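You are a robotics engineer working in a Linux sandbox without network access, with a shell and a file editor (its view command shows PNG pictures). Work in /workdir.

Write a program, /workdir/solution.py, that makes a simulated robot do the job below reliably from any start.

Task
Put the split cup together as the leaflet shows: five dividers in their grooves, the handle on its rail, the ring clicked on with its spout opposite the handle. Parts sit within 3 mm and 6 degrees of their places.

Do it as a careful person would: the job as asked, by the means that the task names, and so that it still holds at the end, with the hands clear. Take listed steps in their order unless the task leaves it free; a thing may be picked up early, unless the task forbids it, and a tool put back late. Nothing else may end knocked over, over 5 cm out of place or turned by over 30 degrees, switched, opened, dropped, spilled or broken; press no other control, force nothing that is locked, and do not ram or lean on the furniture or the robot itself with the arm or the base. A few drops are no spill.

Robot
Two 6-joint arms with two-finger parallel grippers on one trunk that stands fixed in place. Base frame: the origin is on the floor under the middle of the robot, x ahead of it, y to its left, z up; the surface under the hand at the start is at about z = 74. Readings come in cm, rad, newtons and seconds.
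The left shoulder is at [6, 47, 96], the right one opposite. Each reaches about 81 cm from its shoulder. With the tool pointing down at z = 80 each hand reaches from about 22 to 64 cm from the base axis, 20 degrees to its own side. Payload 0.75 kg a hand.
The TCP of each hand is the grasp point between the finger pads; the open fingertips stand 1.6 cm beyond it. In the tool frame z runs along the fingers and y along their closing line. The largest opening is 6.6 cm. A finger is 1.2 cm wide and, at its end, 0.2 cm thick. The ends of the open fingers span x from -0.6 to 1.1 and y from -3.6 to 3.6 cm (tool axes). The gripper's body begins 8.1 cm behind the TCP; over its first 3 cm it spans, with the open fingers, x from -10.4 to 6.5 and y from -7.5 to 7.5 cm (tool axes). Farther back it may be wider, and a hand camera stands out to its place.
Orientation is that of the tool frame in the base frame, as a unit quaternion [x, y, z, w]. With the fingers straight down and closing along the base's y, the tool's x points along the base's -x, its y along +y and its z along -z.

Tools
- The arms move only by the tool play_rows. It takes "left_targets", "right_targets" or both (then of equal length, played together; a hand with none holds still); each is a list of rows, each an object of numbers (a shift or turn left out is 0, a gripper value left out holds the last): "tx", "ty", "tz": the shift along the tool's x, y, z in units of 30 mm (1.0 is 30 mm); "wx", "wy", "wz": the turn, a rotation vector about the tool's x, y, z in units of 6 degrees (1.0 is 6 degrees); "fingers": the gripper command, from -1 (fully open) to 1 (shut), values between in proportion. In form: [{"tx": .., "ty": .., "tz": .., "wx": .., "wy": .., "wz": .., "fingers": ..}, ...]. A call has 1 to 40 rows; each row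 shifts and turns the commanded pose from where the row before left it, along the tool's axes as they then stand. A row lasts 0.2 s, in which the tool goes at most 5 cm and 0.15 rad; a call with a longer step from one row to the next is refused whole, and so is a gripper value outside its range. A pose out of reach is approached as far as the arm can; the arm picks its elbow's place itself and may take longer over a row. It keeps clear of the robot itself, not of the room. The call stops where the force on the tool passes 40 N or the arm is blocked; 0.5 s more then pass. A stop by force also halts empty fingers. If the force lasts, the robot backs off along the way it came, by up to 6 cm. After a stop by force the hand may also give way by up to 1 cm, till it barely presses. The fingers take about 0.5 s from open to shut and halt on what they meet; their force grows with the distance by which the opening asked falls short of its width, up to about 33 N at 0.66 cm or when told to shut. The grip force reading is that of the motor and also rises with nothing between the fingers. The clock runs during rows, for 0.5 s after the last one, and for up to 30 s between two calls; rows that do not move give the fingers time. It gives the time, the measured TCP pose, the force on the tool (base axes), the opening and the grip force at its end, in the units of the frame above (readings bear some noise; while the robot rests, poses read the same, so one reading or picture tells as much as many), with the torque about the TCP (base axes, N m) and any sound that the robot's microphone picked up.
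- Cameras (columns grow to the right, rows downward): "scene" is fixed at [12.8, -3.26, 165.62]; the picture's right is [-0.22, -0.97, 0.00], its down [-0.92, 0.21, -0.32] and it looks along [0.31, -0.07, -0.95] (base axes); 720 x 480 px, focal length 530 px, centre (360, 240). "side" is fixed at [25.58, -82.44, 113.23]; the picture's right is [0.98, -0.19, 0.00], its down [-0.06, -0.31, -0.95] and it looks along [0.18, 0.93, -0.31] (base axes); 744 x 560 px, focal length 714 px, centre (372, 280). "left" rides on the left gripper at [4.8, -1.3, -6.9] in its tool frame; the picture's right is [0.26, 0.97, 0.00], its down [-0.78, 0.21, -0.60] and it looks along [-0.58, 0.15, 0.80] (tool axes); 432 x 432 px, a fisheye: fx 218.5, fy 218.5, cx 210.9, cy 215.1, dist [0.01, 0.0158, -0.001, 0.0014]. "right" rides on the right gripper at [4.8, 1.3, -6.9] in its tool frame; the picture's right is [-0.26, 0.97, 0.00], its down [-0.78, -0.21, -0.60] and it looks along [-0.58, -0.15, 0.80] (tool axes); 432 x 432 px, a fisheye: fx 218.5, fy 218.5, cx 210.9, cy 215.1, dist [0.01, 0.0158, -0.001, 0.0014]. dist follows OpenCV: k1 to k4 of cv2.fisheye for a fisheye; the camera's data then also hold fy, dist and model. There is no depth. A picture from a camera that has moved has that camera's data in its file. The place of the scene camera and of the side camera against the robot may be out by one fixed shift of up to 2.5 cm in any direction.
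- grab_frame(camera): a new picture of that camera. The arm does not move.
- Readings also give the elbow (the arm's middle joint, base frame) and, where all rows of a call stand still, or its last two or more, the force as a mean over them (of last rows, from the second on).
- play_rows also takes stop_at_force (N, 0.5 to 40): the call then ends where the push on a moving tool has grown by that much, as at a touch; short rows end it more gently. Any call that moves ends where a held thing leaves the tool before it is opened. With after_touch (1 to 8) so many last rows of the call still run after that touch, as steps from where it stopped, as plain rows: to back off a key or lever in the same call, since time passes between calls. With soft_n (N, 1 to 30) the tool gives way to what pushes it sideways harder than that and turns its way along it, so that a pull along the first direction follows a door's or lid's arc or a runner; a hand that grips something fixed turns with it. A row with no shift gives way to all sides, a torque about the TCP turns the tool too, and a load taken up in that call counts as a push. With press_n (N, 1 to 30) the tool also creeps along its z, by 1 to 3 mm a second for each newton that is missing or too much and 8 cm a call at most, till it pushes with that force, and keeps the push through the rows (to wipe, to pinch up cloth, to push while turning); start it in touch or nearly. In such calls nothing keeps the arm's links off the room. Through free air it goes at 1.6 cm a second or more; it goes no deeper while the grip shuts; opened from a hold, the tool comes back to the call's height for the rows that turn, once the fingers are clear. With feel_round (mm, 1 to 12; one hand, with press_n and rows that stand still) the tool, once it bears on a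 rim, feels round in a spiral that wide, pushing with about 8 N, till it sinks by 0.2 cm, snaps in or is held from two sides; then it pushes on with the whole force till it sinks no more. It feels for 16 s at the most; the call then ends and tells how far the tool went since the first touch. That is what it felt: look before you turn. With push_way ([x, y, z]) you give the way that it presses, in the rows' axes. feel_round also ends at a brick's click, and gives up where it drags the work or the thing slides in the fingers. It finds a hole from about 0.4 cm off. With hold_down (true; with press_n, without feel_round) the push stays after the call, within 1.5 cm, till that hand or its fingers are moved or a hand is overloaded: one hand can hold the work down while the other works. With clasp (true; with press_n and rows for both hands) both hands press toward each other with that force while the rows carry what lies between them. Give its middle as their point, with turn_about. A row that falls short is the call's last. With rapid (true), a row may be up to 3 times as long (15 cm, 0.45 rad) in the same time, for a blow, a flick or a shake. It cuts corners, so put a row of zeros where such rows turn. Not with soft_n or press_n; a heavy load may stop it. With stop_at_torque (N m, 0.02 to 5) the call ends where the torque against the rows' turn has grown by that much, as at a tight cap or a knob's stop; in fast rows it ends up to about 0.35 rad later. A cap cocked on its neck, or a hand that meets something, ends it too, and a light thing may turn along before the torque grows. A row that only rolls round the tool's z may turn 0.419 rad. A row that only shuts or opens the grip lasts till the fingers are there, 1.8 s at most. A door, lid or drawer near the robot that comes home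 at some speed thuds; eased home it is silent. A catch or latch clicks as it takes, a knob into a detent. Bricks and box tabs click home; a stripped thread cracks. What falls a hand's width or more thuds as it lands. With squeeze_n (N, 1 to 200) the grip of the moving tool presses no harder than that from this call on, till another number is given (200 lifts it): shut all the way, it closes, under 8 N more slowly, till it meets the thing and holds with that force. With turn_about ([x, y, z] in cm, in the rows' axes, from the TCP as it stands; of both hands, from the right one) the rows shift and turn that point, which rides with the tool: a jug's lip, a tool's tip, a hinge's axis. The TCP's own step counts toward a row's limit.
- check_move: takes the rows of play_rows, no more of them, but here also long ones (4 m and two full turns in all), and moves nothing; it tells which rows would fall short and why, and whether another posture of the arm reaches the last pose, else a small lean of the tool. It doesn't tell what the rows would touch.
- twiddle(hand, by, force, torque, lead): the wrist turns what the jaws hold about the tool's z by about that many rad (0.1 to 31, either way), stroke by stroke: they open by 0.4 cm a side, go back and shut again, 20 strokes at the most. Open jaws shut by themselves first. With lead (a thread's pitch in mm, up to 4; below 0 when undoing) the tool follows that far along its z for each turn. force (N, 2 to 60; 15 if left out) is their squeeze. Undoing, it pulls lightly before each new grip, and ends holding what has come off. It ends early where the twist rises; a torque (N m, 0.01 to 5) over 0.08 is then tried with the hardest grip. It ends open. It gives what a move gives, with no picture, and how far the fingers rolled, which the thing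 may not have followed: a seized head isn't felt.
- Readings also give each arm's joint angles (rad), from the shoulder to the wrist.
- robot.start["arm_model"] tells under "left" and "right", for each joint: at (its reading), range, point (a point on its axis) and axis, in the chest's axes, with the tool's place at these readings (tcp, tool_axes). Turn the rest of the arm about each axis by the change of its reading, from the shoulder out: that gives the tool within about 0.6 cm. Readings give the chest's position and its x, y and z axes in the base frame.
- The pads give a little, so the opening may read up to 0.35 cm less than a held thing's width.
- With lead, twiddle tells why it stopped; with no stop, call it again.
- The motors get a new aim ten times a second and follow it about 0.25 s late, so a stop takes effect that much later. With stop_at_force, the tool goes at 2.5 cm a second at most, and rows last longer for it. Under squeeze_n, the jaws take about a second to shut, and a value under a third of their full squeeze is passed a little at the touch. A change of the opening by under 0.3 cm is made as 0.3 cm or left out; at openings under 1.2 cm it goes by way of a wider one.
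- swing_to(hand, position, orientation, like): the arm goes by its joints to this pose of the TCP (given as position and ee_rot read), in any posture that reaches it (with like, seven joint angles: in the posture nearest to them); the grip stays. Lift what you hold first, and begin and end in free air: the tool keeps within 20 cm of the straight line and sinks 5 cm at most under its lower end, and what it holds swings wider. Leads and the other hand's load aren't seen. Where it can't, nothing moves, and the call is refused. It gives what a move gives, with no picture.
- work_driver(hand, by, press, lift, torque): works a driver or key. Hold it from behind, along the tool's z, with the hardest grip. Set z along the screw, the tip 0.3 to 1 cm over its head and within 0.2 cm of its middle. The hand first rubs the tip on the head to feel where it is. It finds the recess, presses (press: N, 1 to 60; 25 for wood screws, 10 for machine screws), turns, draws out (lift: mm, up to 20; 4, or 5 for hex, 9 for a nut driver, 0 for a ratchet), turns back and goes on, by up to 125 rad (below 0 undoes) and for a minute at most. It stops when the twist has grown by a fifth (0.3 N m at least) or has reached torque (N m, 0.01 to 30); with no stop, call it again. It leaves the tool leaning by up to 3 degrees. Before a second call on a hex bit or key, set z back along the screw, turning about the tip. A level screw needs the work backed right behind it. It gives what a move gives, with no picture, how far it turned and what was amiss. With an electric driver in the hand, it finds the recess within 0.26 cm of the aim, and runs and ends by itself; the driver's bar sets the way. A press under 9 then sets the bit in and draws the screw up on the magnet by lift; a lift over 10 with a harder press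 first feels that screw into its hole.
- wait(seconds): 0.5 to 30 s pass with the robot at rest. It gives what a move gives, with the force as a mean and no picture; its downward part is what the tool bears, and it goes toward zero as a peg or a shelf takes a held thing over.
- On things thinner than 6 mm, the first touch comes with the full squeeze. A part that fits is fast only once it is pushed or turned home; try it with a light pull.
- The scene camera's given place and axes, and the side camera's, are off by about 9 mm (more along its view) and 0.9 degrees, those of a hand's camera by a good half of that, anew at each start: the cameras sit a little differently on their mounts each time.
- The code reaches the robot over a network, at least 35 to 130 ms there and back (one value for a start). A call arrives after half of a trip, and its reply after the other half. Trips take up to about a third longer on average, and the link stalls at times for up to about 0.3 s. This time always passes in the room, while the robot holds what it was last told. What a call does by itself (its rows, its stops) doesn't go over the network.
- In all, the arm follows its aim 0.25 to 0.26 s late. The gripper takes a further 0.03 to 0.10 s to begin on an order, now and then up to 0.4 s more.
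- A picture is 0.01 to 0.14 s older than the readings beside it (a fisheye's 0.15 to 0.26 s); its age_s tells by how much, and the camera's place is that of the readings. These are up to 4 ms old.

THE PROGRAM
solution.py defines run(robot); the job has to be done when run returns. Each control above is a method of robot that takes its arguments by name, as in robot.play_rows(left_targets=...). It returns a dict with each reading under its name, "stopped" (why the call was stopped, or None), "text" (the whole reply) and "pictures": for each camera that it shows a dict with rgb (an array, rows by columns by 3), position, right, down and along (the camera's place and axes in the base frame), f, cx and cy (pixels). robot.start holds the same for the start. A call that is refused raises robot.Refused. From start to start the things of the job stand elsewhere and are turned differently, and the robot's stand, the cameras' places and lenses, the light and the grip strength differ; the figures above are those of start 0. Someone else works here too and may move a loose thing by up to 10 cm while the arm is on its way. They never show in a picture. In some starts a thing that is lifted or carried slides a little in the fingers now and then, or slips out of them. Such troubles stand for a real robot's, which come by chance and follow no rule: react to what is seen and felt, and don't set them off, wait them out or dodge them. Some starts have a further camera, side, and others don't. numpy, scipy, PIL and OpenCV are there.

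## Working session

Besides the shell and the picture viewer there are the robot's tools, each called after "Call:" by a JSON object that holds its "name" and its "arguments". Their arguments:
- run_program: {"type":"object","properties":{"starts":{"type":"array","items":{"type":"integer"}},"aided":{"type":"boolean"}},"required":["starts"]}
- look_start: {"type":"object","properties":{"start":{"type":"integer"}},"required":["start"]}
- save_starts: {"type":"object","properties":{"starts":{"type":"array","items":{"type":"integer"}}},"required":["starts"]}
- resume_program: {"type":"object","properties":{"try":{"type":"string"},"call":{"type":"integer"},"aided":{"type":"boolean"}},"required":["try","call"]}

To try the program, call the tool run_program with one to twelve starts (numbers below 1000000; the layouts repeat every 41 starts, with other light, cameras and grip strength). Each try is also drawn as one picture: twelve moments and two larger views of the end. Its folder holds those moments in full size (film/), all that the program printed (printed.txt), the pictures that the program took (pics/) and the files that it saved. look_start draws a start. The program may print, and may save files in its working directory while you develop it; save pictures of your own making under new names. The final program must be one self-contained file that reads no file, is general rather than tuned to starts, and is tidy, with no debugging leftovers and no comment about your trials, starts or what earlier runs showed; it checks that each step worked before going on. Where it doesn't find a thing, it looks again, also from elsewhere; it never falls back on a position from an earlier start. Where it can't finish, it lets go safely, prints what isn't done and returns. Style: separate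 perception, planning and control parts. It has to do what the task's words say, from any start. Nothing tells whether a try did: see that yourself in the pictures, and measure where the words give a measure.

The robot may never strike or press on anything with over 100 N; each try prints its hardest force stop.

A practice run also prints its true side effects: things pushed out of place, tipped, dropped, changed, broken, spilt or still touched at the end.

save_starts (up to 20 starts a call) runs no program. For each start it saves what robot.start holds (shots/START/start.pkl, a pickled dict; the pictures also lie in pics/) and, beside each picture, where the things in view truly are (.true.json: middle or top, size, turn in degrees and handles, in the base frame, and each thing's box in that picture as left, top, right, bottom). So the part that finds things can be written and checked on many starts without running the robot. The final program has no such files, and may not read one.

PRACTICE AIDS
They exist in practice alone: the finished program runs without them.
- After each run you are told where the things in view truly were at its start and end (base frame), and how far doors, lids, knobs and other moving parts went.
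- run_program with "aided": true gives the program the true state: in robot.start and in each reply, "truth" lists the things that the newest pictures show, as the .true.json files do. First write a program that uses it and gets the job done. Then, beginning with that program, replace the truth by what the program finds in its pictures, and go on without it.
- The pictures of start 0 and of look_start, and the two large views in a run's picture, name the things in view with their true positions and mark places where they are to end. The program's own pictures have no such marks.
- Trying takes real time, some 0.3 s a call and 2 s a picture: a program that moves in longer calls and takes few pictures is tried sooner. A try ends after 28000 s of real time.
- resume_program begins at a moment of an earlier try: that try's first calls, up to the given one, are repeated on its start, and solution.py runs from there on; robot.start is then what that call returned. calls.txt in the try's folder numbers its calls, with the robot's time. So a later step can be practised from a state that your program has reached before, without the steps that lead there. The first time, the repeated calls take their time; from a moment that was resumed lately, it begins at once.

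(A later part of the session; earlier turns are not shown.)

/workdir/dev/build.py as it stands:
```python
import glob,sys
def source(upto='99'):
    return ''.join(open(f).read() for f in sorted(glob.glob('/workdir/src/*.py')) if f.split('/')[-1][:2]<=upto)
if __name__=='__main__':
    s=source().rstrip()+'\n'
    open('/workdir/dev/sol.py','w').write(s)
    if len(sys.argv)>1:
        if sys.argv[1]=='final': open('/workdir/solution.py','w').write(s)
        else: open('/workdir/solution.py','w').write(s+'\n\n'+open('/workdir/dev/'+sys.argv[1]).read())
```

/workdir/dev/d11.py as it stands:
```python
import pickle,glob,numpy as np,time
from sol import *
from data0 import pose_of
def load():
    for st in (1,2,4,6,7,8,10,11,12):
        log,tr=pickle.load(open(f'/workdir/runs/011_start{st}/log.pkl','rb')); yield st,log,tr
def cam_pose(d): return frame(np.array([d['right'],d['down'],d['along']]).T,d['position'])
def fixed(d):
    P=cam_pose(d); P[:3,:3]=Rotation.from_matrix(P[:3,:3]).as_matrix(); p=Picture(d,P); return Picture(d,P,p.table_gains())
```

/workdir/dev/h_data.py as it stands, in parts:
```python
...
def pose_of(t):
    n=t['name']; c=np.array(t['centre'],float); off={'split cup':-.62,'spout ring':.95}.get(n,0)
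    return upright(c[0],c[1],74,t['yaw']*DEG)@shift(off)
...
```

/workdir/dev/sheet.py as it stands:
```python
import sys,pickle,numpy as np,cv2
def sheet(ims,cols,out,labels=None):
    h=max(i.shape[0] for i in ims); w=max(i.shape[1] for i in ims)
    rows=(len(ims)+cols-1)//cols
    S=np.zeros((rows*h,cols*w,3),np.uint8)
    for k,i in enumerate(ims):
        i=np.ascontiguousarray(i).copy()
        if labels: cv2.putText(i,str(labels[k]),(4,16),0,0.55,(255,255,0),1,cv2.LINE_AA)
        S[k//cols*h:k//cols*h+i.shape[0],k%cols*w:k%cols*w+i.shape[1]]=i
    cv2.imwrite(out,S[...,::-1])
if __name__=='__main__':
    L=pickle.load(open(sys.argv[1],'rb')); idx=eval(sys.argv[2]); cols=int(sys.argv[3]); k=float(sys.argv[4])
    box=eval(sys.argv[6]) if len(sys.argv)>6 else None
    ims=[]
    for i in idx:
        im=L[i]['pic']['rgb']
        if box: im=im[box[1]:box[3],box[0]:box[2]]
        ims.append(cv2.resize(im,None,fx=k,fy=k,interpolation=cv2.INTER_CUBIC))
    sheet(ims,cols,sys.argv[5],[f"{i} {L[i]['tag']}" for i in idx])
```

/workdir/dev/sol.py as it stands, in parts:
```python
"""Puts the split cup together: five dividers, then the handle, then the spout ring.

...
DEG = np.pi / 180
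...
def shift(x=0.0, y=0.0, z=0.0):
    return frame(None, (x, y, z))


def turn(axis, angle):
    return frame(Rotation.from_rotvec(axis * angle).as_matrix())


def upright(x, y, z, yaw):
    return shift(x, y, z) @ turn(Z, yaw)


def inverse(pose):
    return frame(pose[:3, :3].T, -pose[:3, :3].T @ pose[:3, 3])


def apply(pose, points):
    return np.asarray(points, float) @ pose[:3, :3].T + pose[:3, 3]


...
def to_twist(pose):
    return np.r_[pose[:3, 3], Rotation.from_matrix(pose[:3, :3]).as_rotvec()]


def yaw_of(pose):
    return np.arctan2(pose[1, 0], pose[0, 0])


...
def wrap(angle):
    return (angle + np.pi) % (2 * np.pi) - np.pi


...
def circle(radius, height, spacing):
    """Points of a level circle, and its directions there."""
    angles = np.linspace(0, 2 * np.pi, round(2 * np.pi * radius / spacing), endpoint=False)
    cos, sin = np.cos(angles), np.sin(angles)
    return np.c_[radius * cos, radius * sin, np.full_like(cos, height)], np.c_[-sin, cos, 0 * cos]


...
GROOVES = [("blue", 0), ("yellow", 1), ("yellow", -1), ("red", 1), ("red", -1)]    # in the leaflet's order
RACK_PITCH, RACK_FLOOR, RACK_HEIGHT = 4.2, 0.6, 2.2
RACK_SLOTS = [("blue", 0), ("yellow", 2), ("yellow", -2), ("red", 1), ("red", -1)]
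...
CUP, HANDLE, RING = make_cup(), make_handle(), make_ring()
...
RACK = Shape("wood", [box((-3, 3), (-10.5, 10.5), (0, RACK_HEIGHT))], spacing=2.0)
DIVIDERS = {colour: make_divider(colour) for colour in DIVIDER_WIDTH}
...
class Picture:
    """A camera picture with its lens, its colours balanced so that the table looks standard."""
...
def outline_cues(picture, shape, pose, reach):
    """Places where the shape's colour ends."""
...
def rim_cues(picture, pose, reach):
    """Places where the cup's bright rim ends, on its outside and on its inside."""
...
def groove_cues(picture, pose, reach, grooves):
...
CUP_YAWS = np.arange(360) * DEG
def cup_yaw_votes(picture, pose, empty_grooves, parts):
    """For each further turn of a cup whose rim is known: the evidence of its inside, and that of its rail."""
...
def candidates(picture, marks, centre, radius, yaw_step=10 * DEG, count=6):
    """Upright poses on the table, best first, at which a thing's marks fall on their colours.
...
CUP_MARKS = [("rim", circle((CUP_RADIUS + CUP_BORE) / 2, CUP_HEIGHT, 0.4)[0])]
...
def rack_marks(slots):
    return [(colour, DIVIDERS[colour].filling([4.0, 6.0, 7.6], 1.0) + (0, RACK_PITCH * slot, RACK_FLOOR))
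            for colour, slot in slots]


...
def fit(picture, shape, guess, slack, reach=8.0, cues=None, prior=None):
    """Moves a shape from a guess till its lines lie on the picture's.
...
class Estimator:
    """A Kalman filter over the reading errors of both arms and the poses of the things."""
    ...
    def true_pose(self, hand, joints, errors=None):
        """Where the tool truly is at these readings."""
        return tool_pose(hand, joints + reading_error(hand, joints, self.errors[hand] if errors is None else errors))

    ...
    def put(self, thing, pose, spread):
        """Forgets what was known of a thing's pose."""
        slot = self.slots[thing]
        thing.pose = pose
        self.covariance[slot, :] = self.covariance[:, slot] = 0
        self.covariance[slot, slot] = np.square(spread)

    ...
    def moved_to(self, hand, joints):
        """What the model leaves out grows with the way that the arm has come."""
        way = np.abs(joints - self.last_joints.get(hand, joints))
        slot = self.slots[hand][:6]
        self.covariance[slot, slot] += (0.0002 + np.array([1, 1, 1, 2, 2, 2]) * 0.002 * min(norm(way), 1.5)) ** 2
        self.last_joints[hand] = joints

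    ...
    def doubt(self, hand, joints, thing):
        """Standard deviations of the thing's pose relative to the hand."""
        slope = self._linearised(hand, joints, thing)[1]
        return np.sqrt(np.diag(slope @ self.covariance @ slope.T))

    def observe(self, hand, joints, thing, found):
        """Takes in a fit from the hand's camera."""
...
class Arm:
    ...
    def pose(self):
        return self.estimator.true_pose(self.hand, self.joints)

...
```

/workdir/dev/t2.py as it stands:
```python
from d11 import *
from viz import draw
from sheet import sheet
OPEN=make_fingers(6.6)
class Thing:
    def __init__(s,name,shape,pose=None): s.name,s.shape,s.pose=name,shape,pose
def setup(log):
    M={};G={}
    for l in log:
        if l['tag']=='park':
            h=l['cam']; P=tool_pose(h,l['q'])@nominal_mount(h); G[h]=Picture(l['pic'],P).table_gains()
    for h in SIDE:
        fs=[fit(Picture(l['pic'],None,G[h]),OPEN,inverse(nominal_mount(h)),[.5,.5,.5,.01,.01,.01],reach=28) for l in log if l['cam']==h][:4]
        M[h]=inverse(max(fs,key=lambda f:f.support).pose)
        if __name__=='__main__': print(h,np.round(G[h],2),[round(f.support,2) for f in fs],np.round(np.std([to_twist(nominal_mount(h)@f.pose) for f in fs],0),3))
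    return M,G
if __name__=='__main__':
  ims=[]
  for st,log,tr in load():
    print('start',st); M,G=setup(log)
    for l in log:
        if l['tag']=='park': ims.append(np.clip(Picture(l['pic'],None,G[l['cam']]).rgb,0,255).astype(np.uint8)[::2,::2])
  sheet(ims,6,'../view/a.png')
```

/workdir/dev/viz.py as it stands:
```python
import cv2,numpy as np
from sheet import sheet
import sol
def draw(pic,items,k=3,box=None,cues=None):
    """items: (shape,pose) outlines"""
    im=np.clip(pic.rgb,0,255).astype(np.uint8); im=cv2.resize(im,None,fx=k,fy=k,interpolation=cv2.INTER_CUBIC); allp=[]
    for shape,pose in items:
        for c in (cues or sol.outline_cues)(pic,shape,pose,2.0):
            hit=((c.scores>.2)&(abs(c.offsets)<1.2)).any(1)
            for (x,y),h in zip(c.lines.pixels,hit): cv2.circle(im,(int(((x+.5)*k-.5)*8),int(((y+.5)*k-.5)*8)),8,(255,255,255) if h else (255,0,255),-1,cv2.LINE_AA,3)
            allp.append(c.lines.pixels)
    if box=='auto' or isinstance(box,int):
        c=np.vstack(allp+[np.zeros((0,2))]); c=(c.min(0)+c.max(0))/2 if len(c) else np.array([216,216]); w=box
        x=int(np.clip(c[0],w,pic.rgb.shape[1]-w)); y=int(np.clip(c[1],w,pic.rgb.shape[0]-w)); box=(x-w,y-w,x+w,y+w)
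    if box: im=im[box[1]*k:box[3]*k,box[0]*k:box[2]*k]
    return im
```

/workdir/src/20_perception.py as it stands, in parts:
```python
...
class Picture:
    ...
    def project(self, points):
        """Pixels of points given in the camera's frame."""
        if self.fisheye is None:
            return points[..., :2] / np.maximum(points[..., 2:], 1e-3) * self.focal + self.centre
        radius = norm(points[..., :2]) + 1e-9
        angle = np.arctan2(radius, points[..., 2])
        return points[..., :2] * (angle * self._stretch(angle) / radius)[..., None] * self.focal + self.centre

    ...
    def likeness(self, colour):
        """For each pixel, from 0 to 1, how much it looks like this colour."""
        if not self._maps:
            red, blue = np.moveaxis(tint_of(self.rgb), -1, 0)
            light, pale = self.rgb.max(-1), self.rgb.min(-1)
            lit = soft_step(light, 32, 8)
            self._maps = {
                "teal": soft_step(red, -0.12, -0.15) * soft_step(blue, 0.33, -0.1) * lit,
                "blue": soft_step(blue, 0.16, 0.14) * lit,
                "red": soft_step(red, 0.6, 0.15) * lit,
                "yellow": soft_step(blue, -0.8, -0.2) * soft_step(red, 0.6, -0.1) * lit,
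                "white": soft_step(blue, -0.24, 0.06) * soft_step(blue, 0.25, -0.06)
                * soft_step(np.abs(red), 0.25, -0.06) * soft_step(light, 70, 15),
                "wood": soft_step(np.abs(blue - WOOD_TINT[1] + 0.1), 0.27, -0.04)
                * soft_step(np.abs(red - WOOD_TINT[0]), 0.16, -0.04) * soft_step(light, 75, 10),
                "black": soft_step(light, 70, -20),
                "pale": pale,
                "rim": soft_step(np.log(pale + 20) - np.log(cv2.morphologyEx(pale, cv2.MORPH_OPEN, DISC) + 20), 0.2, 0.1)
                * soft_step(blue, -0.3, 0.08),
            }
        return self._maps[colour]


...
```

View /workdir/view/a.png

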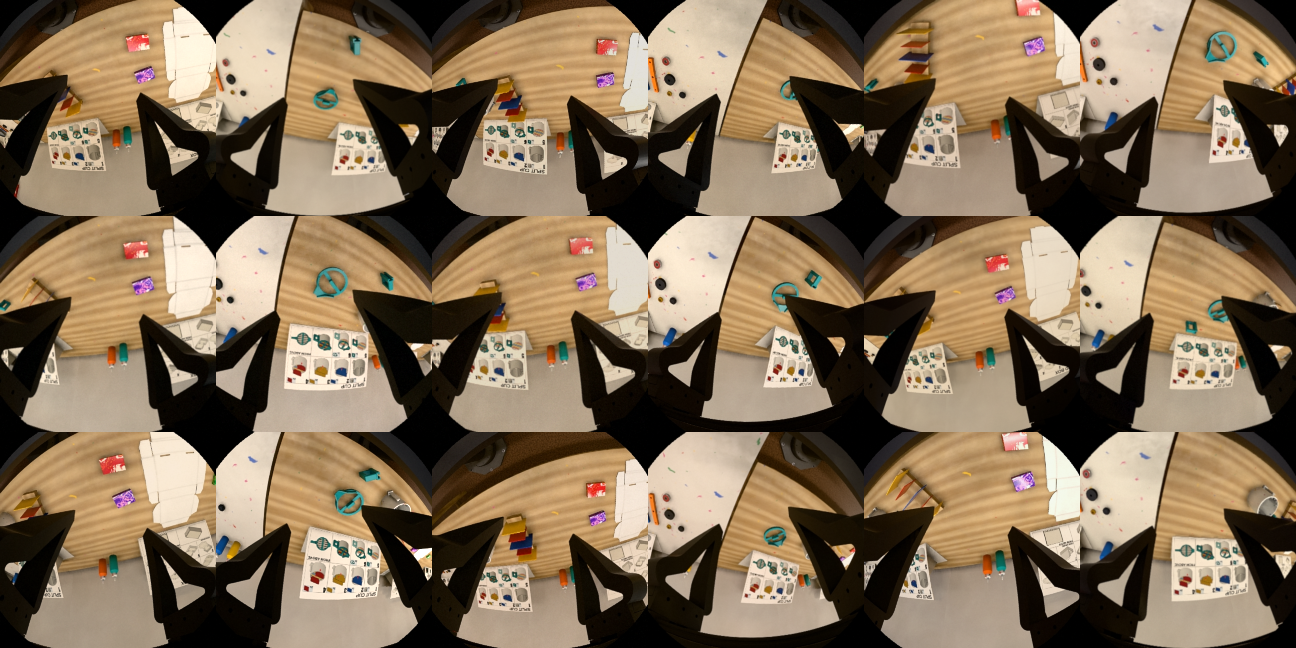

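```bash
cd /workdir/dev; cat > t3.py <<'E'
from t2 import *
import sys
which=sys.argv[1]
ims=[]; labs=[]
def cue_draw(p,cues,k=2,w=110):
    im=np.clip(p.rgb,0,255).astype(np.uint8); im=cv2.resize(im,None,fx=k,fy=k,interpolation=cv2.INTER_CUBIC); allp=[]
    for c in cues:
        hit=((c.scores>.2)&(abs(c.offsets)<1.2)).any(1)
        for (x,y),h in zip(c.lines.pixels,hit): cv2.circle(im,(int(((x+.5)*k-.5)*8),int(((y+.5)*k-.5)*8)),7,(0,255,0) if h else (255,0,255),-1,cv2.LINE_AA,3)
        allp.append(c.lines.pixels)
    c=np.vstack(allp+[np.zeros((0,2))]); c=(c.min(0)+c.max(0))/2 if len(c) else np.array([216,216])
    x=int(np.clip(c[0],w,432-w)); y=int(np.clip(c[1],w,432-w)); return im[(y-w)*k:(y+w)*k,(x-w)*k:(x+w)*k]
if __name__=='__main__':
  for st,log,tr in load():
    M,G=setup(log); sc=fixed([l for l in log if l['tag']=='scene'][0]['pic'])
    cup=Thing('cup',CUP); est=Estimator([cup]); est.mounts=M
    P=candidates(sc,CUP_MARKS,(42,-4),42,7,count=1)[0][1]
    f=fit(sc,CUP,inverse(sc.pose)@P,[1,1,2,.01,.01,.001],reach=4,cues=lambda p,po,r:rim_cues(p,po,r))
    T=pose_of(tr['split cup']); a,b=cup_yaw_votes(sc,f.pose,GROOVES,[]); y0=yaw_of(sc.pose@f.pose)
    e=lambda v:int(round(wrap(y0+CUP_YAWS[v.argmax()]-yaw_of(T))/DEG))
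    print('start',st,'scene',round(f.support,2),'rail',e(b),round(b.max(),2),'in',e(a),round(a.max(),2))
    est.put(cup,P,[2,2,.05,.003,.003,.001]); A=0;B=0
    for l in log:
        if l['tag']!='cup': continue
        T=pose_of([t for t in l['truth'] if t['name']=='split cup'][0]) if any(t['name']=='split cup' for t in l['truth']) else T
        h=l['cam']; est.moved_to(h,l['q']); p=Picture(l['pic'],est.true_pose(h,l['q'])@M[h],G[h]); p.blockers=[(OPEN,inverse(M[h]))]
        c=candidates(p,CUP_MARKS,cup.pose[:2,3],13,7,count=1)[0]
        g=inverse(p.pose)@upright(*c[1][:3,3],yaw_of(cup.pose))
        f=fit(p,CUP,g,[1,1,1,.06,.06,.001],reach=12,cues=lambda p,po,r:rim_cues(p,po,r))
        if f.support>.6: est.observe(h,l['q'],cup,f)
        po=inverse(est.true_pose(h,l['q'])@M[h])@cup.pose
        a,b=cup_yaw_votes(p,po,GROOVES,[]); y0=yaw_of(cup.pose); A=A+a; B=B+b
        print(f'   cand {c[0]:.2f} sup {f.support:.2f} n {f.count} d',np.round((cup.pose-T)[:3,3],1),'res',np.round(to_twist(inverse(po@shift(z=8.5))@f.pose@shift(z=8.5)),3)[:5],'in',e(a),round(a.max(),2),'rail',e(b),round(b.max(),2))
        if st in eval(which): ims.append(cue_draw(p,rim_cues(p,f.pose,2.)+groove_cues(p,po@turn(Z,yaw_of(T)-y0),2.,GROOVES),k=2,w=85))
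    S=A+B; k=S.argmax(); print('   sum in',e(A),round(A.max(),2),'rail',e(B),round(B.max(),2),'all',e(S),round(S.max(),2),'next',round(np.roll(S,-k)[8:-8].max(),2),'flip',round(S[(k+180)%360],2))
  sheet(ims,5,'../view/a.png')
E
python3 t3.py "(1,4,7)"
```

```text
start 1 scene 0.98 rail 2 0.52 in -113 0.67
   cand 0.79 sup 0.98 n 204 d [-0.2 -0.6  0. ] res [ 0.021  0.001  0.01  -0.001  0.013] in 3 1.71 rail 2 0.15
   cand 0.71 sup 0.94 n 168 d [ 0.4 -0.8 -0. ] res [ 0.027  0.014 -0.084  0.013 -0.008] in 26 1.41 rail 157 0.02
   cand 0.73 sup 0.96 n 193 d [ 0.7 -0.9 -0. ] res [ 0.005 -0.033  0.001  0.013 -0.002] in 0 2.98 rail -2 0.69
   cand 0.76 sup 0.91 n 190 d [ 1.  -0.9 -0. ] res [-0.033  0.002 -0.012  0.01  -0.011] in -1 1.8 rail -125 0.12
   cand 0.58 sup 0.98 n 130 d [ 1.  -0.9 -0. ] res [-0.01   0.009 -0.013 -0.002 -0.013] in -26 1.53 rail 136 0.08
   sum in 1 6.82 rail 0 0.65 all 1 7.47 next 6.36 flip 6.36
start 2 scene 1.0 rail 3 0.29 in -23 0.0
   cand 0.53 sup 0.94 n 115 d [-0.3  0.2 -0. ] res [ 0.013 -0.025  0.003  0.012  0.005] in -2 1.48 rail -3 0.13
   cand 0.77 sup 0.97 n 182 d [-0.8 -0.6  0. ] res [-0.012  0.002  0.032  0.008  0.   ] in -33 1.31 rail 5 0.1
   cand 0.50 sup 0.99 n 90 d [-0.6 -0.7 -0. ] res [-0.03   0.072  0.086  0.001 -0.016] in 50 0.57 rail 2 0.36
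   cand 0.63 sup 0.96 n 144 d [-0.6 -0.9 -0. ] res [-0.006  0.002  0.026  0.001  0.004] in -1 3.0 rail -160 0.46
   sum in -2 4.27 rail -159 0.47 all -2 4.62 next 4.0 flip 4.0
start 4 scene 1.0 rail -1 0.56 in 165 1.22
   cand 0.79 sup 1.00 n 208 d [0.3 0.2 0. ] res [-0.003 -0.007  0.002  0.004 -0.002] in -178 1.9 rail 1 0.08
   cand 0.74 sup 0.97 n 178 d [ 0.5  0.  -0. ] res [ 0.014 -0.01  -0.046 -0.005 -0.006] in -140 1.07 rail 147 0.04
   cand 0.74 sup 0.98 n 186 d [ 0.4  0.1 -0. ] res [-0.011  0.    -0.018 -0.006 -0.002] in -180 3.0 rail -90 0.08
   cand 0.82 sup 0.98 n 197 d [ 0.5 -0.1 -0. ] res [-0.     0.003  0.027 -0.006  0.004] in 180 2.39 rail -1 0.21
   cand 0.34 sup 0.98 n 42 d [ 0.5 -0.1 -0. ] res [-0.073  0.048  0.384 -0.004 -0.008] in 121 0.0 rail 123 0.1
   sum in -179 6.87 rail -1 0.28 all 1 7.13 next 6.5 flip 6.5
start 6 scene 1.0 rail 0 0.65 in -41 0.66
   cand 0.76 sup 0.97 n 195 d [0.2 0.1 0. ] res [ 0.01   0.028  0.011 -0.017  0.006] in -1 2.3 rail -3 0.07
   cand 0.75 sup 0.97 n 168 d [-0.1 -0.2  0. ] res [ 0.003 -0.    -0.008  0.002 -0.001] in 0 2.3 rail 63 0.05
   cand 0.80 sup 0.94 n 187 d [-0.2 -0.3 -0. ] res [-0.005 -0.006  0.013  0.008 -0.002] in 31 1.25 rail 4 0.45
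   cand 0.72 sup 0.94 n 158 d [-0.2 -0.2 -0. ] res [-0.     0.004 -0.015 -0.     0.005] in 25 1.83 rail -115 0.16
   cand 0.46 sup 0.96 n 77 d [-0.2 -0.2 -0. ] res [-0.029  0.001  0.083  0.013 -0.008] in 46 0.12 rail 0 0.69
   sum in -1 6.37 rail 1 1.14 all -1 7.38 next 5.97 flip 5.97
start 7 scene 0.99 rail 2 0.66 in 0 2.38
   cand 0.65 sup 1.00 n 145 d [-0.4  0.6 -0. ] res [-0.    -0.011 -0.006  0.007 -0.   ] in -165 1.46 rail -58 0.09
   cand 0.75 sup 0.98 n 174 d [-0.2  0.2 -0. ] res [ 0.011  0.001 -0.022  0.005 -0.001] in 41 1.27 rail -3 0.09
   cand 0.75 sup 0.93 n 187 d [-0.2  0.2 -0. ] res [-0.001 -0.005 -0.009  0.    -0.003] in 0 3.0 rail 1 0.78
   cand 0.58 sup 0.98 n 118 d [-0.3  0.2 -0. ] res [-0.022 -0.044  0.05   0.001 -0.017] in -50 1.1 rail -117 0.07
   cand 0.36 sup 0.20 n 26 d [-0.3  0.2 -0. ] res [ 8.084e+00  3.560e+00 -2.900e-02  4.000e-03  2.000e-03] in -154 0.0 rail -154 0.0
   sum in -1 5.02 rail 0 0.88 all -1 5.86 next 4.78 flip 4.78
start 8 scene 1.0 rail 3 0.64 in -138 1.03
   cand 0.75 sup 0.99 n 206 d [ 0.3  0.  -0. ] res [-0.006 -0.003 -0.004  0.002 -0.003] in 179 2.25 rail 1 0.26
   cand 0.80 sup 1.00 n 184 d [ 0.3 -0.1 -0. ] res [ 0.02   0.024 -0.076  0.009 -0.009] in -1 1.64 rail 2 0.17
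   cand 0.80 sup 0.97 n 196 d [ 0.4 -0.1 -0. ] res [ 0.004 -0.001  0.002 -0.     0.003] in -180 2.99 rail -2 0.76
   cand 0.78 sup 0.87 n 166 d [ 0.4  0.  -0. ] res [-0.023  0.008 -0.04   0.01  -0.002] in -32 1.47 rail -164 0.1
   cand 0.46 sup 1.00 n 75 d [ 0.4 -0.  -0. ] res [-0.074 -0.041  0.256  0.01  -0.01 ] in 131 0.56 rail -88 0.07
   sum in 0 7.43 rail 0 1.13 all 0 8.56 next 7.24 flip 7.24
start 10 scene 1.0 rail 1 0.81 in 179 2.58
   cand 0.72 sup 0.97 n 203 d [ 0.9 -0.2 -0. ] res [-0.02   0.026  0.013 -0.017 -0.012] in -4 1.92 rail -3 0.2
   cand 0.82 sup 0.98 n 189 d [ 0.6 -0.1 -0. ] res [ 0.008  0.011 -0.029  0.002 -0.007] in -2 3.0 rail 0 0.74
   cand 0.79 sup 0.98 n 189 d [ 0.6 -0.  -0. ] res [ 0.003 -0.011 -0.031  0.001 -0.01 ] in 179 1.8 rail -1 0.25
   cand 0.71 sup 0.91 n 159 d [ 0.7  0.1 -0. ] res [-0.006  0.002  0.013  0.001 -0.005] in 31 1.06 rail 1 0.39
   cand 0.65 sup 0.97 n 143 d [ 0.7  0.1 -0. ] res [-0.023 -0.026  0.008  0.017 -0.014] in -180 1.95 rail 128 0.09
   sum in 178 5.11 rail -1 1.52 all -2 6.54 next 5.0 flip 5.0
start 11 scene 1.0 rail 2 0.36 in 154 1.12
   cand 0.51 sup 0.98 n 96 d [ 0.2 -0.1  0. ] res [-0.038  0.033  0.004 -0.012 -0.014] in 0 1.32 rail -101 0.01
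   cand 0.77 sup 0.96 n 180 d [0.6 0.6 0. ] res [ 0.012 -0.008 -0.014 -0.004 -0.001] in 180 2.89 rail 2 0.66
   cand 0.44 sup 0.96 n 67 d [0.6 0.6 0. ] res [-0.061  0.171  0.224 -0.002 -0.012] in 3 1.79 rail -147 0.01
   cand 0.54 sup 0.95 n 101 d [0.5 0.7 0. ] res [-0.038  0.005  0.061 -0.007  0.004] in -147 1.06 rail -151 0.01
   sum in 0 5.95 rail 2 0.66 all 0 6.6 next 5.92 flip 5.92
start 12 scene 0.97 rail 0 0.67 in -180 1.91
   cand 0.74 sup 1.00 n 209 d [ 0.  -0.1 -0. ] res [-0.004 -0.016 -0.007  0.01  -0.003] in 4 1.9 rail 4 0.15
   cand 0.78 sup 0.96 n 178 d [-0.   0.1 -0. ] res [ 0.016  0.027 -0.067  0.01  -0.005] in 25 1.48 rail 156 0.18
   cand 0.77 sup 0.96 n 183 d [ 0.   0.2 -0. ] res [ 0.003 -0.018 -0.006  0.003 -0.005] in 0 2.99 rail -1 0.82
   cand 0.79 sup 0.92 n 193 d [ 0.1  0.3 -0. ] res [-0.013 -0.002 -0.007  0.006 -0.006] in 1 1.8 rail -122 0.1
   cand 0.64 sup 0.98 n 150 d [ 0.1  0.4 -0. ] res [-0.004 -0.012  0.004  0.004 -0.01 ] in 26 1.38 rail -154 0.07
   sum in 1 6.42 rail 1 0.66 all 1 7.08 next 6.12 flip 6.12
```

View /workdir/view/a.png

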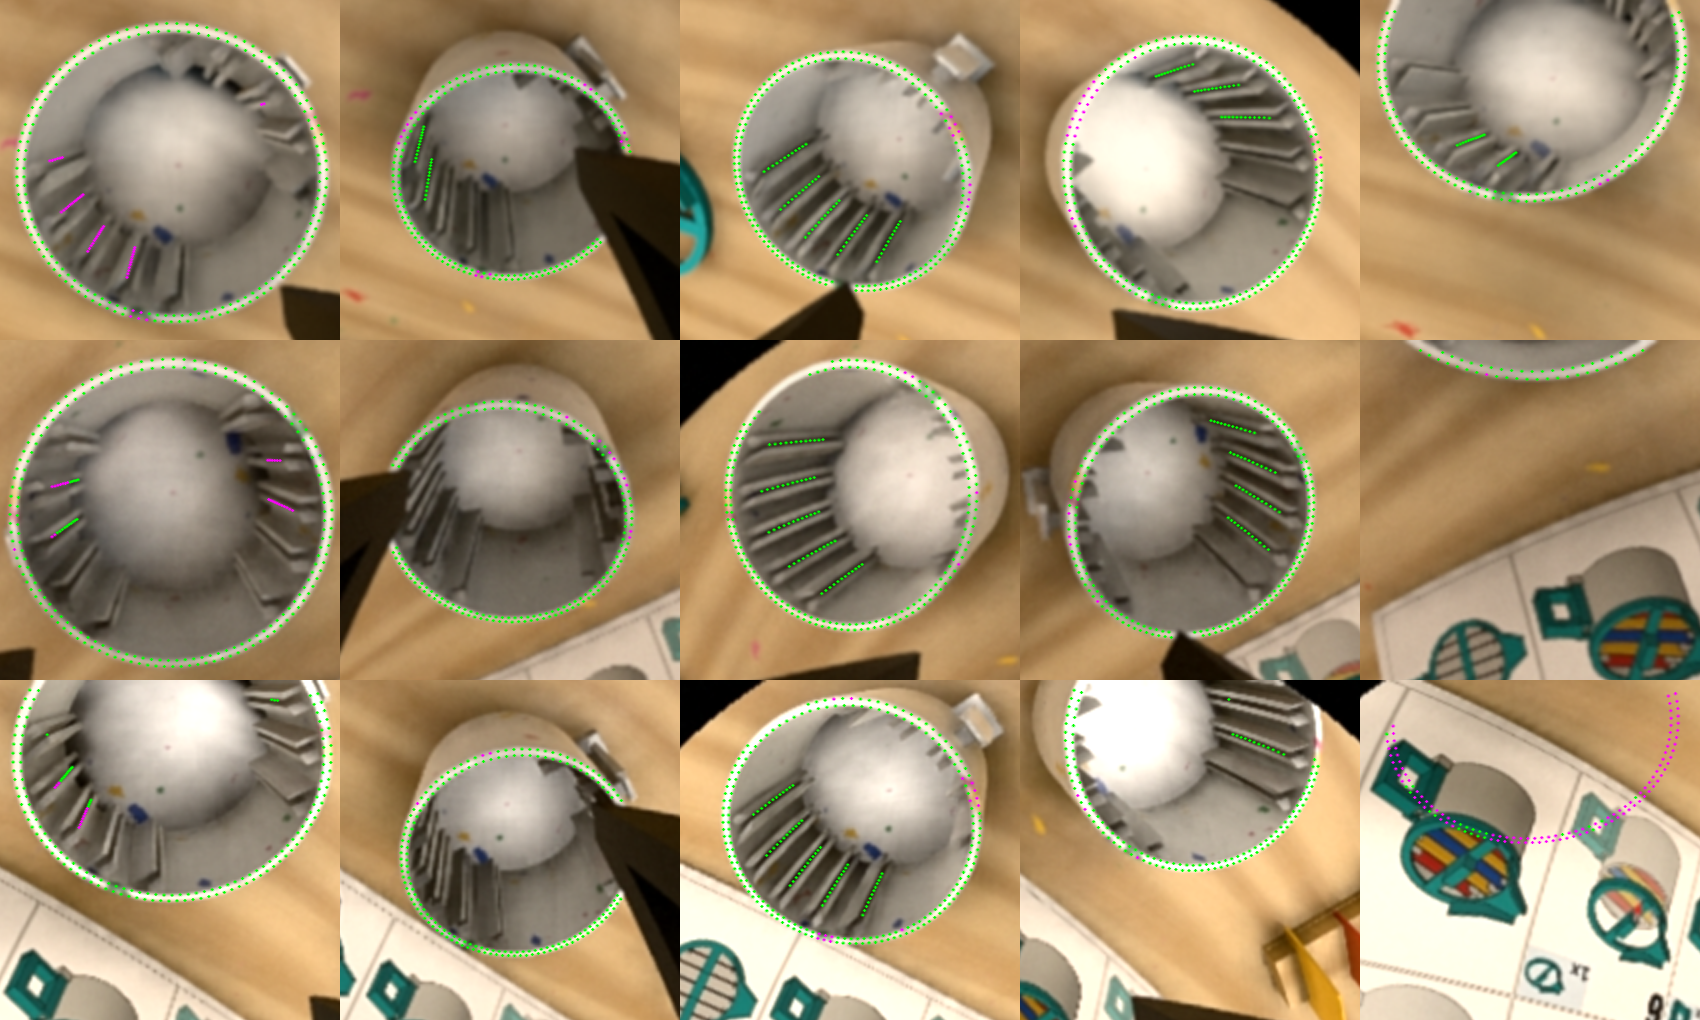

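```bash
cd /workdir/dev; cat > t4.py <<'E'
from t3 import *
for st,log,tr in load():
    M,G=setup(log); sc=fixed([l for l in log if l['tag']=='scene'][0]['pic'])
    ds=[Thing(c,DIVIDERS[c]) for c,s in RACK_SLOTS]; est=Estimator(ds); est.mounts=M
    R=candidates(sc,rack_marks(RACK_SLOTS),(42,-4),42,5*DEG,count=1)[0][1]; first=True
    for l in log:
        if l['tag']!='rack': continue
        h='left'; est.moved_to(h,l['q']); p=Picture(l['pic'],est.true_pose(h,l['q'])@M[h],G[h]); s=''
        if first:
            sco,R=candidates(p,rack_marks(RACK_SLOTS),R[:2,3],8,3*DEG,count=1)[0]; s=f'{sco:.2f}'
            for d,(c,k) in zip(ds,RACK_SLOTS): est.put(d,R@shift(0,k*RACK_PITCH,RACK_FLOOR),[1,1,.1,.04,.003,.08])
        cues=[]
        for d in ds:
            C=inverse(est.true_pose(h,l['q'])@M[h]); p.blockers=[(OPEN,inverse(M[h])),(RACK,C@R)]+[(o.shape,C@o.pose) for o in ds if o is not d]
            dou=est.doubt(h,l['q'],d); f=fit(p,d.shape,C@d.pose,dou+[.05,.05,.05,.01,.01,.01],reach=10 if first else 6)
            s+=f' | {d.name[0]} {f.support:.2f} {f.count} lean {to_twist(inverse(R)@d.pose)[3]/DEG:.1f}'
            if f.support>.6: est.observe(h,l['q'],d,f)
            cues+=outline_cues(p,d.shape,f.pose,2.)
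        first=False
        print(st,s)
        if st in eval(which): ims.append(cue_draw(p,cues,k=2,w=216)[:640])
sheet(ims,2,'../view/a.png')
E
python3 t4.py "(1,7)"
```

```text
1 0.79 | b 0.83 102 lean 0.0 | y 0.97 103 lean 0.0 | y 0.98 106 lean 0.0 | r 0.98 87 lean 0.0 | r 0.91 81 lean 0.0
1  | b 0.64 75 lean 0.0 | y 0.38 23 lean 2.4 | y 0.97 97 lean 1.8 | r 0.94 75 lean -0.1 | r 0.86 71 lean -0.4
2 0.69 | b 0.85 104 lean 0.0 | y 0.94 101 lean 0.0 | y 0.94 103 lean 0.0 | r 1.00 82 lean 0.0 | r 0.97 87 lean 0.0
2  | b 0.72 83 lean -1.7 | y 1.00 51 lean 1.2 | y 0.94 97 lean -0.8 | r 0.92 79 lean -2.0 | r 0.95 79 lean -2.5
4 0.80 | b 0.72 100 lean 0.0 | y 0.78 85 lean 0.0 | y 0.84 91 lean 0.0 | r 0.92 81 lean 0.0 | r 0.76 68 lean 0.0
4  | b 0.60 70 lean -1.0 | y 0.88 50 lean 2.4 | y 0.90 86 lean 1.9 | r 0.86 72 lean -1.0 | r 0.71 63 lean -0.9
6 0.78 | b 0.76 103 lean 0.0 | y 0.89 95 lean 0.0 | y 0.98 106 lean 0.0 | r 0.96 85 lean 0.0 | r 0.87 77 lean 0.0
6  | b 0.67 78 lean -0.9 | y 0.89 66 lean 1.4 | y 0.97 97 lean 1.0 | r 0.83 69 lean -1.4 | r 0.82 68 lean -1.4
7 0.70 | b 0.76 99 lean 0.0 | y 0.88 93 lean 0.0 | y 0.93 101 lean 0.0 | r 0.91 81 lean 0.0 | r 0.70 62 lean 0.0
7  | b 0.59 69 lean -0.7 | y 0.91 68 lean 1.0 | y 0.87 83 lean 2.3 | r 0.82 65 lean -1.5 | r 0.82 72 lean -0.7
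8 0.78 | b 0.80 105 lean 0.0 | y 0.90 96 lean 0.0 | y 0.78 67 lean 0.0 | r 0.84 76 lean 0.0 | r 0.88 77 lean 0.0
8  | b 0.61 71 lean -0.5 | y 0.99 95 lean -2.1 | y 0.80 52 lean -0.7 | r 0.93 83 lean 0.1 | r 0.85 64 lean 0.9
10 0.75 | b 0.79 148 lean 0.0 | y 0.84 90 lean 0.0 | y 0.80 86 lean 0.0 | r 0.86 76 lean 0.0 | r 0.86 77 lean 0.0
10  | b 0.26 30 lean 0.6 | y 0.88 52 lean 1.8 | y 0.55 56 lean 1.8 | r 0.91 79 lean -0.6 | r 0.89 78 lean 1.3
11 0.77 | b 0.58 78 lean 0.0 | y 0.83 91 lean 0.0 | y 0.91 98 lean 0.0 | r 0.90 80 lean 0.0 | r 0.91 81 lean 0.0
11  | b 0.64 74 lean 0.0 | y 0.91 89 lean 0.9 | y 0.91 82 lean 2.2 | r 0.93 77 lean -2.0 | r 0.89 79 lean -1.0
12 0.78 | b 0.81 96 lean 0.0 | y 0.94 101 lean 0.0 | y 0.95 104 lean 0.0 | r 0.97 86 lean 0.0 | r 0.97 85 lean 0.0
12  | b 0.71 82 lean 1.2 | y 0.97 94 lean -0.8 | y 0.94 50 lean -2.3 | r 0.88 75 lean 1.4 | r 0.95 75 lean 1.0
```

View /workdir/view/a.png

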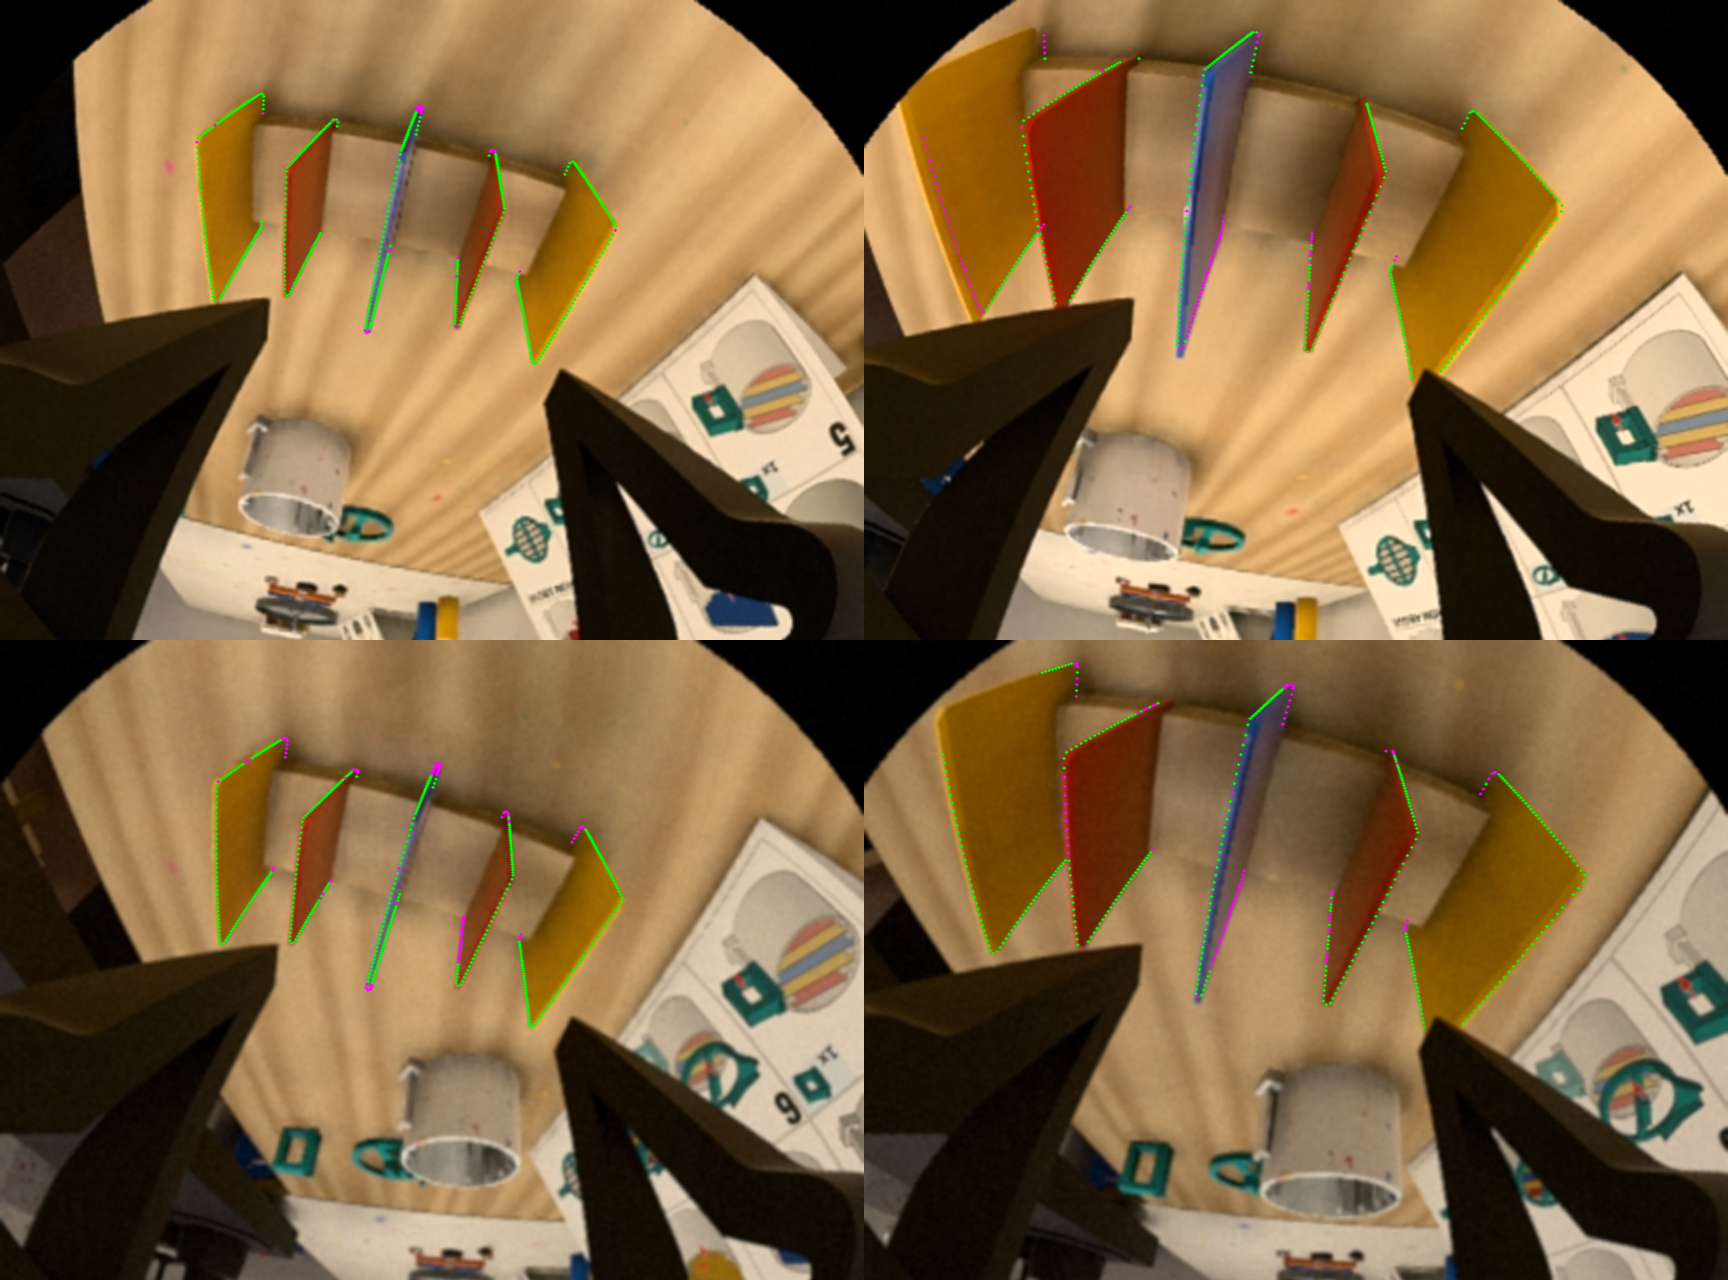

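```bash
cd /workdir; sed -i 's/"blue": soft_step(blue, 0.16, 0.14) \* lit/"blue": soft_step(blue, 0.0, 0.25) * lit/' src/20_perception.py; cd dev; python3 build.py; python3 t4.py "(1,)" | cut -c1-32 | tr '\n' ' '; cat > t5.py <<'E'
from t2 import *
ims=[]
for st,log,tr in load():
    if st not in (1,6,12,11): continue
    p=fixed([l for l in log if l['tag']=='scene'][0]['pic']); t=tr['split cup leaflet']; T=upright(*t['centre'][:2],74,t['yaw']*DEG); print(t)
    c=candidates(p,CUP_MARKS,(42,-4),42,7,count=1)[0][1]; d=c[:3,3]-pose_of(tr['split cup'])[:3,3]
    im=np.clip(p.rgb,0,255).astype(np.uint8).copy()
    for ty,col in ((0,(255,0,0)),(5,(0,255,0)),(9.65,(0,0,255))):
        pts=p.project(apply(inverse(p.pose)@shift(*d)@T,[(-21,-9.65,0),(21,-9.65,0),(21,ty,26.5),(-21,ty,26.5)]))
        cv2.polylines(im,[pts.astype(np.int32)],True,col,1)
    ims.append(im[:300])
sheet(ims,2,'../view/a.png')
E
python3 t5.py
```

```text
1 0.83 | b 0.94 114 lean 0.0 | y 1  | b 0.90 105 lean -0.3 | y 0. 2 0.72 | b 0.85 105 lean 0.0 | y 2  | b 0.97 112 lean -1.8 | y 1. 4 0.83 | b 0.80 110 lean 0.0 | y 4  | b 0.61 70 lean -1.0 | y 0.9 6 0.81 | b 0.98 126 lean 0.0 | y 6  | b 0.82 95 lean -1.1 | y 0.9 7 0.75 | b 0.87 109 lean 0.0 | y 7  | b 0.73 85 lean -0.9 | y 0.9 8 0.83 | b 0.98 124 lean 0.0 | y 8  | b 0.78 91 lean 0.4 | y 0.81 10 0.80 | b 0.87 152 lean 0.0 |  10  | b 0.34 39 lean 0.6 | y 0.9 11 0.81 | b 0.60 84 lean 0.0 | y 11  | b 0.77 89 lean 0.0 | y 0.9 12 0.80 | b 0.96 112 lean 0.0 |  12  | b 0.85 98 lean -1.5 | y 0. Traceback (most recent call last):
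  File "/workdir/dev/t5.py", line 5, in <module>
    p=fixed([l for l in log if l['tag']=='scene'][0]['pic']); t=tr['split cup leaflet']; T=upright(*t['centre'][:2],74,t['yaw']*DEG); print(t)
                                                                ~~^^^^^^^^^^^^^^^^^^^^^
KeyError: 'split cup leaflet'
```

View /workdir/view/a.png

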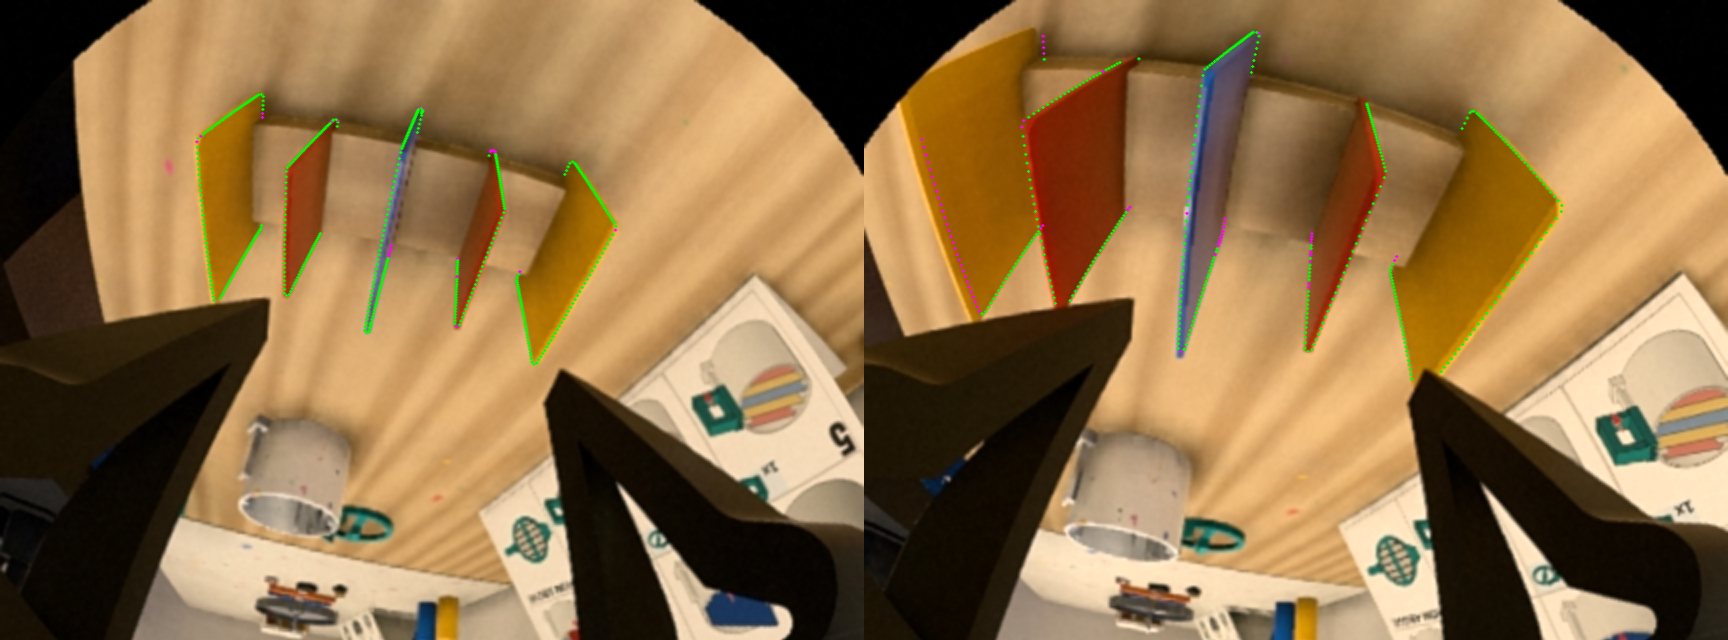

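```bash
cd /workdir/dev; cat > t5.py <<'E'
from t2 import *
import json
def truth(st):
    out={}
    for f in glob.glob(f'../shots/{st}/pics/*.true.json'):
        for t in json.load(open(f))['things']: out[t['name']]=t
    return out
if __name__=='__main__':
  ims=[]
  for st,log,tr in load():
    if 'split cup leaflet' not in truth(st) or len(ims)>3: continue
    p=fixed([l for l in log if l['tag']=='scene'][0]['pic']); t=truth(st)['split cup leaflet']; T=upright(*t['centre'][:2],74,t['yaw']*DEG); print(st,t)
    c=candidates(p,CUP_MARKS,(42,-4),42,7,count=1)[0][1]; d=c[:3,3]-pose_of(tr['split cup'])[:3,3]
    im=np.clip(p.rgb,0,255).astype(np.uint8).copy()
    for ty,col in ((0,(255,0,0)),(5,(0,255,0)),(9.65,(0,0,255))):
        pts=p.project(apply(inverse(p.pose)@shift(*d)@T,[(-21,-9.65,0),(21,-9.65,0),(21,ty,26.5),(-21,ty,26.5)]))
        cv2.polylines(im,[pts.astype(np.int32)],True,col,1)
    ims.append(im[:300])
  sheet(ims,2,'../view/a.png')
  L=[(st,truth(st).get('split cup leaflet')) for st in range(40)]; print([(st,t['centre'][:2],t['yaw']) for st,t in L if t])
E
python3 t5.py
```

```text
4 {'name': 'split cup leaflet', 'centre': [62.8, 0.9, 87.3], 'size': [42.0, 19.3, 26.5], 'yaw': -97.0, 'tilt': 0, 'foot_top_z': [74.0, 100.5], 'box': [-34, 95, 167, 353]}
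6 {'name': 'split cup leaflet', 'centre': [71.0, -20.9, 87.3], 'size': [42.0, 19.3, 26.5], 'yaw': -83.0, 'tilt': 0, 'foot_top_z': [74.0, 100.5], 'box': [-3, 219, 139, 352]}
7 {'name': 'split cup leaflet', 'centre': [69.7, 1.1, 87.3], 'size': [42.0, 19.3, 26.5], 'yaw': -99.0, 'tilt': 0, 'foot_top_z': [74.0, 100.5], 'box': [-18, 213, 198, 387]}
10 {'name': 'split cup leaflet', 'centre': [64.0, -14.1, 87.3], 'size': [42.0, 19.3, 26.5], 'yaw': -86.0, 'tilt': 0, 'foot_top_z': [74.0, 100.5], 'box': [-10, 154, 167, 363]}
[(0, [70.7, -7.2], -70.0), (3, [67.9, 3.5], -86.0), (4, [62.8, 0.9], -97.0), (5, [70.5, 5.2], -70.0), (6, [71.0, -20.9], -83.0), (7, [69.7, 1.1], -99.0), (9, [67.1, -1.1], -93.0), (10, [64.0, -14.1], -86.0), (12, [68.5, -14.9], -82.0), (14, [66.0, 0.6], -89.0), (15, [71.4, -8.9], -89.0), (16, [68.0, 8.9], -81.0), (17, [67.7, 12.9], -84.0), (18, [67.1, -7.7], -92.0), (19, [71.0, 1.6], -106.0), (20, [67.0, -17.6], -95.0), (21, [66.6, -11.8], -93.0), (23, [64.8, -8.3], -95.0), (29, [67.3, -18.3], -89.0), (31, [74.4, -3.1], -86.0), (32, [73.2, -14.7], -100.0), (33, [65.4, -24.0], -79.0), (34, [73.2, -0.8], -83.0), (37, [70.4, 9.9], -95.0)]
```

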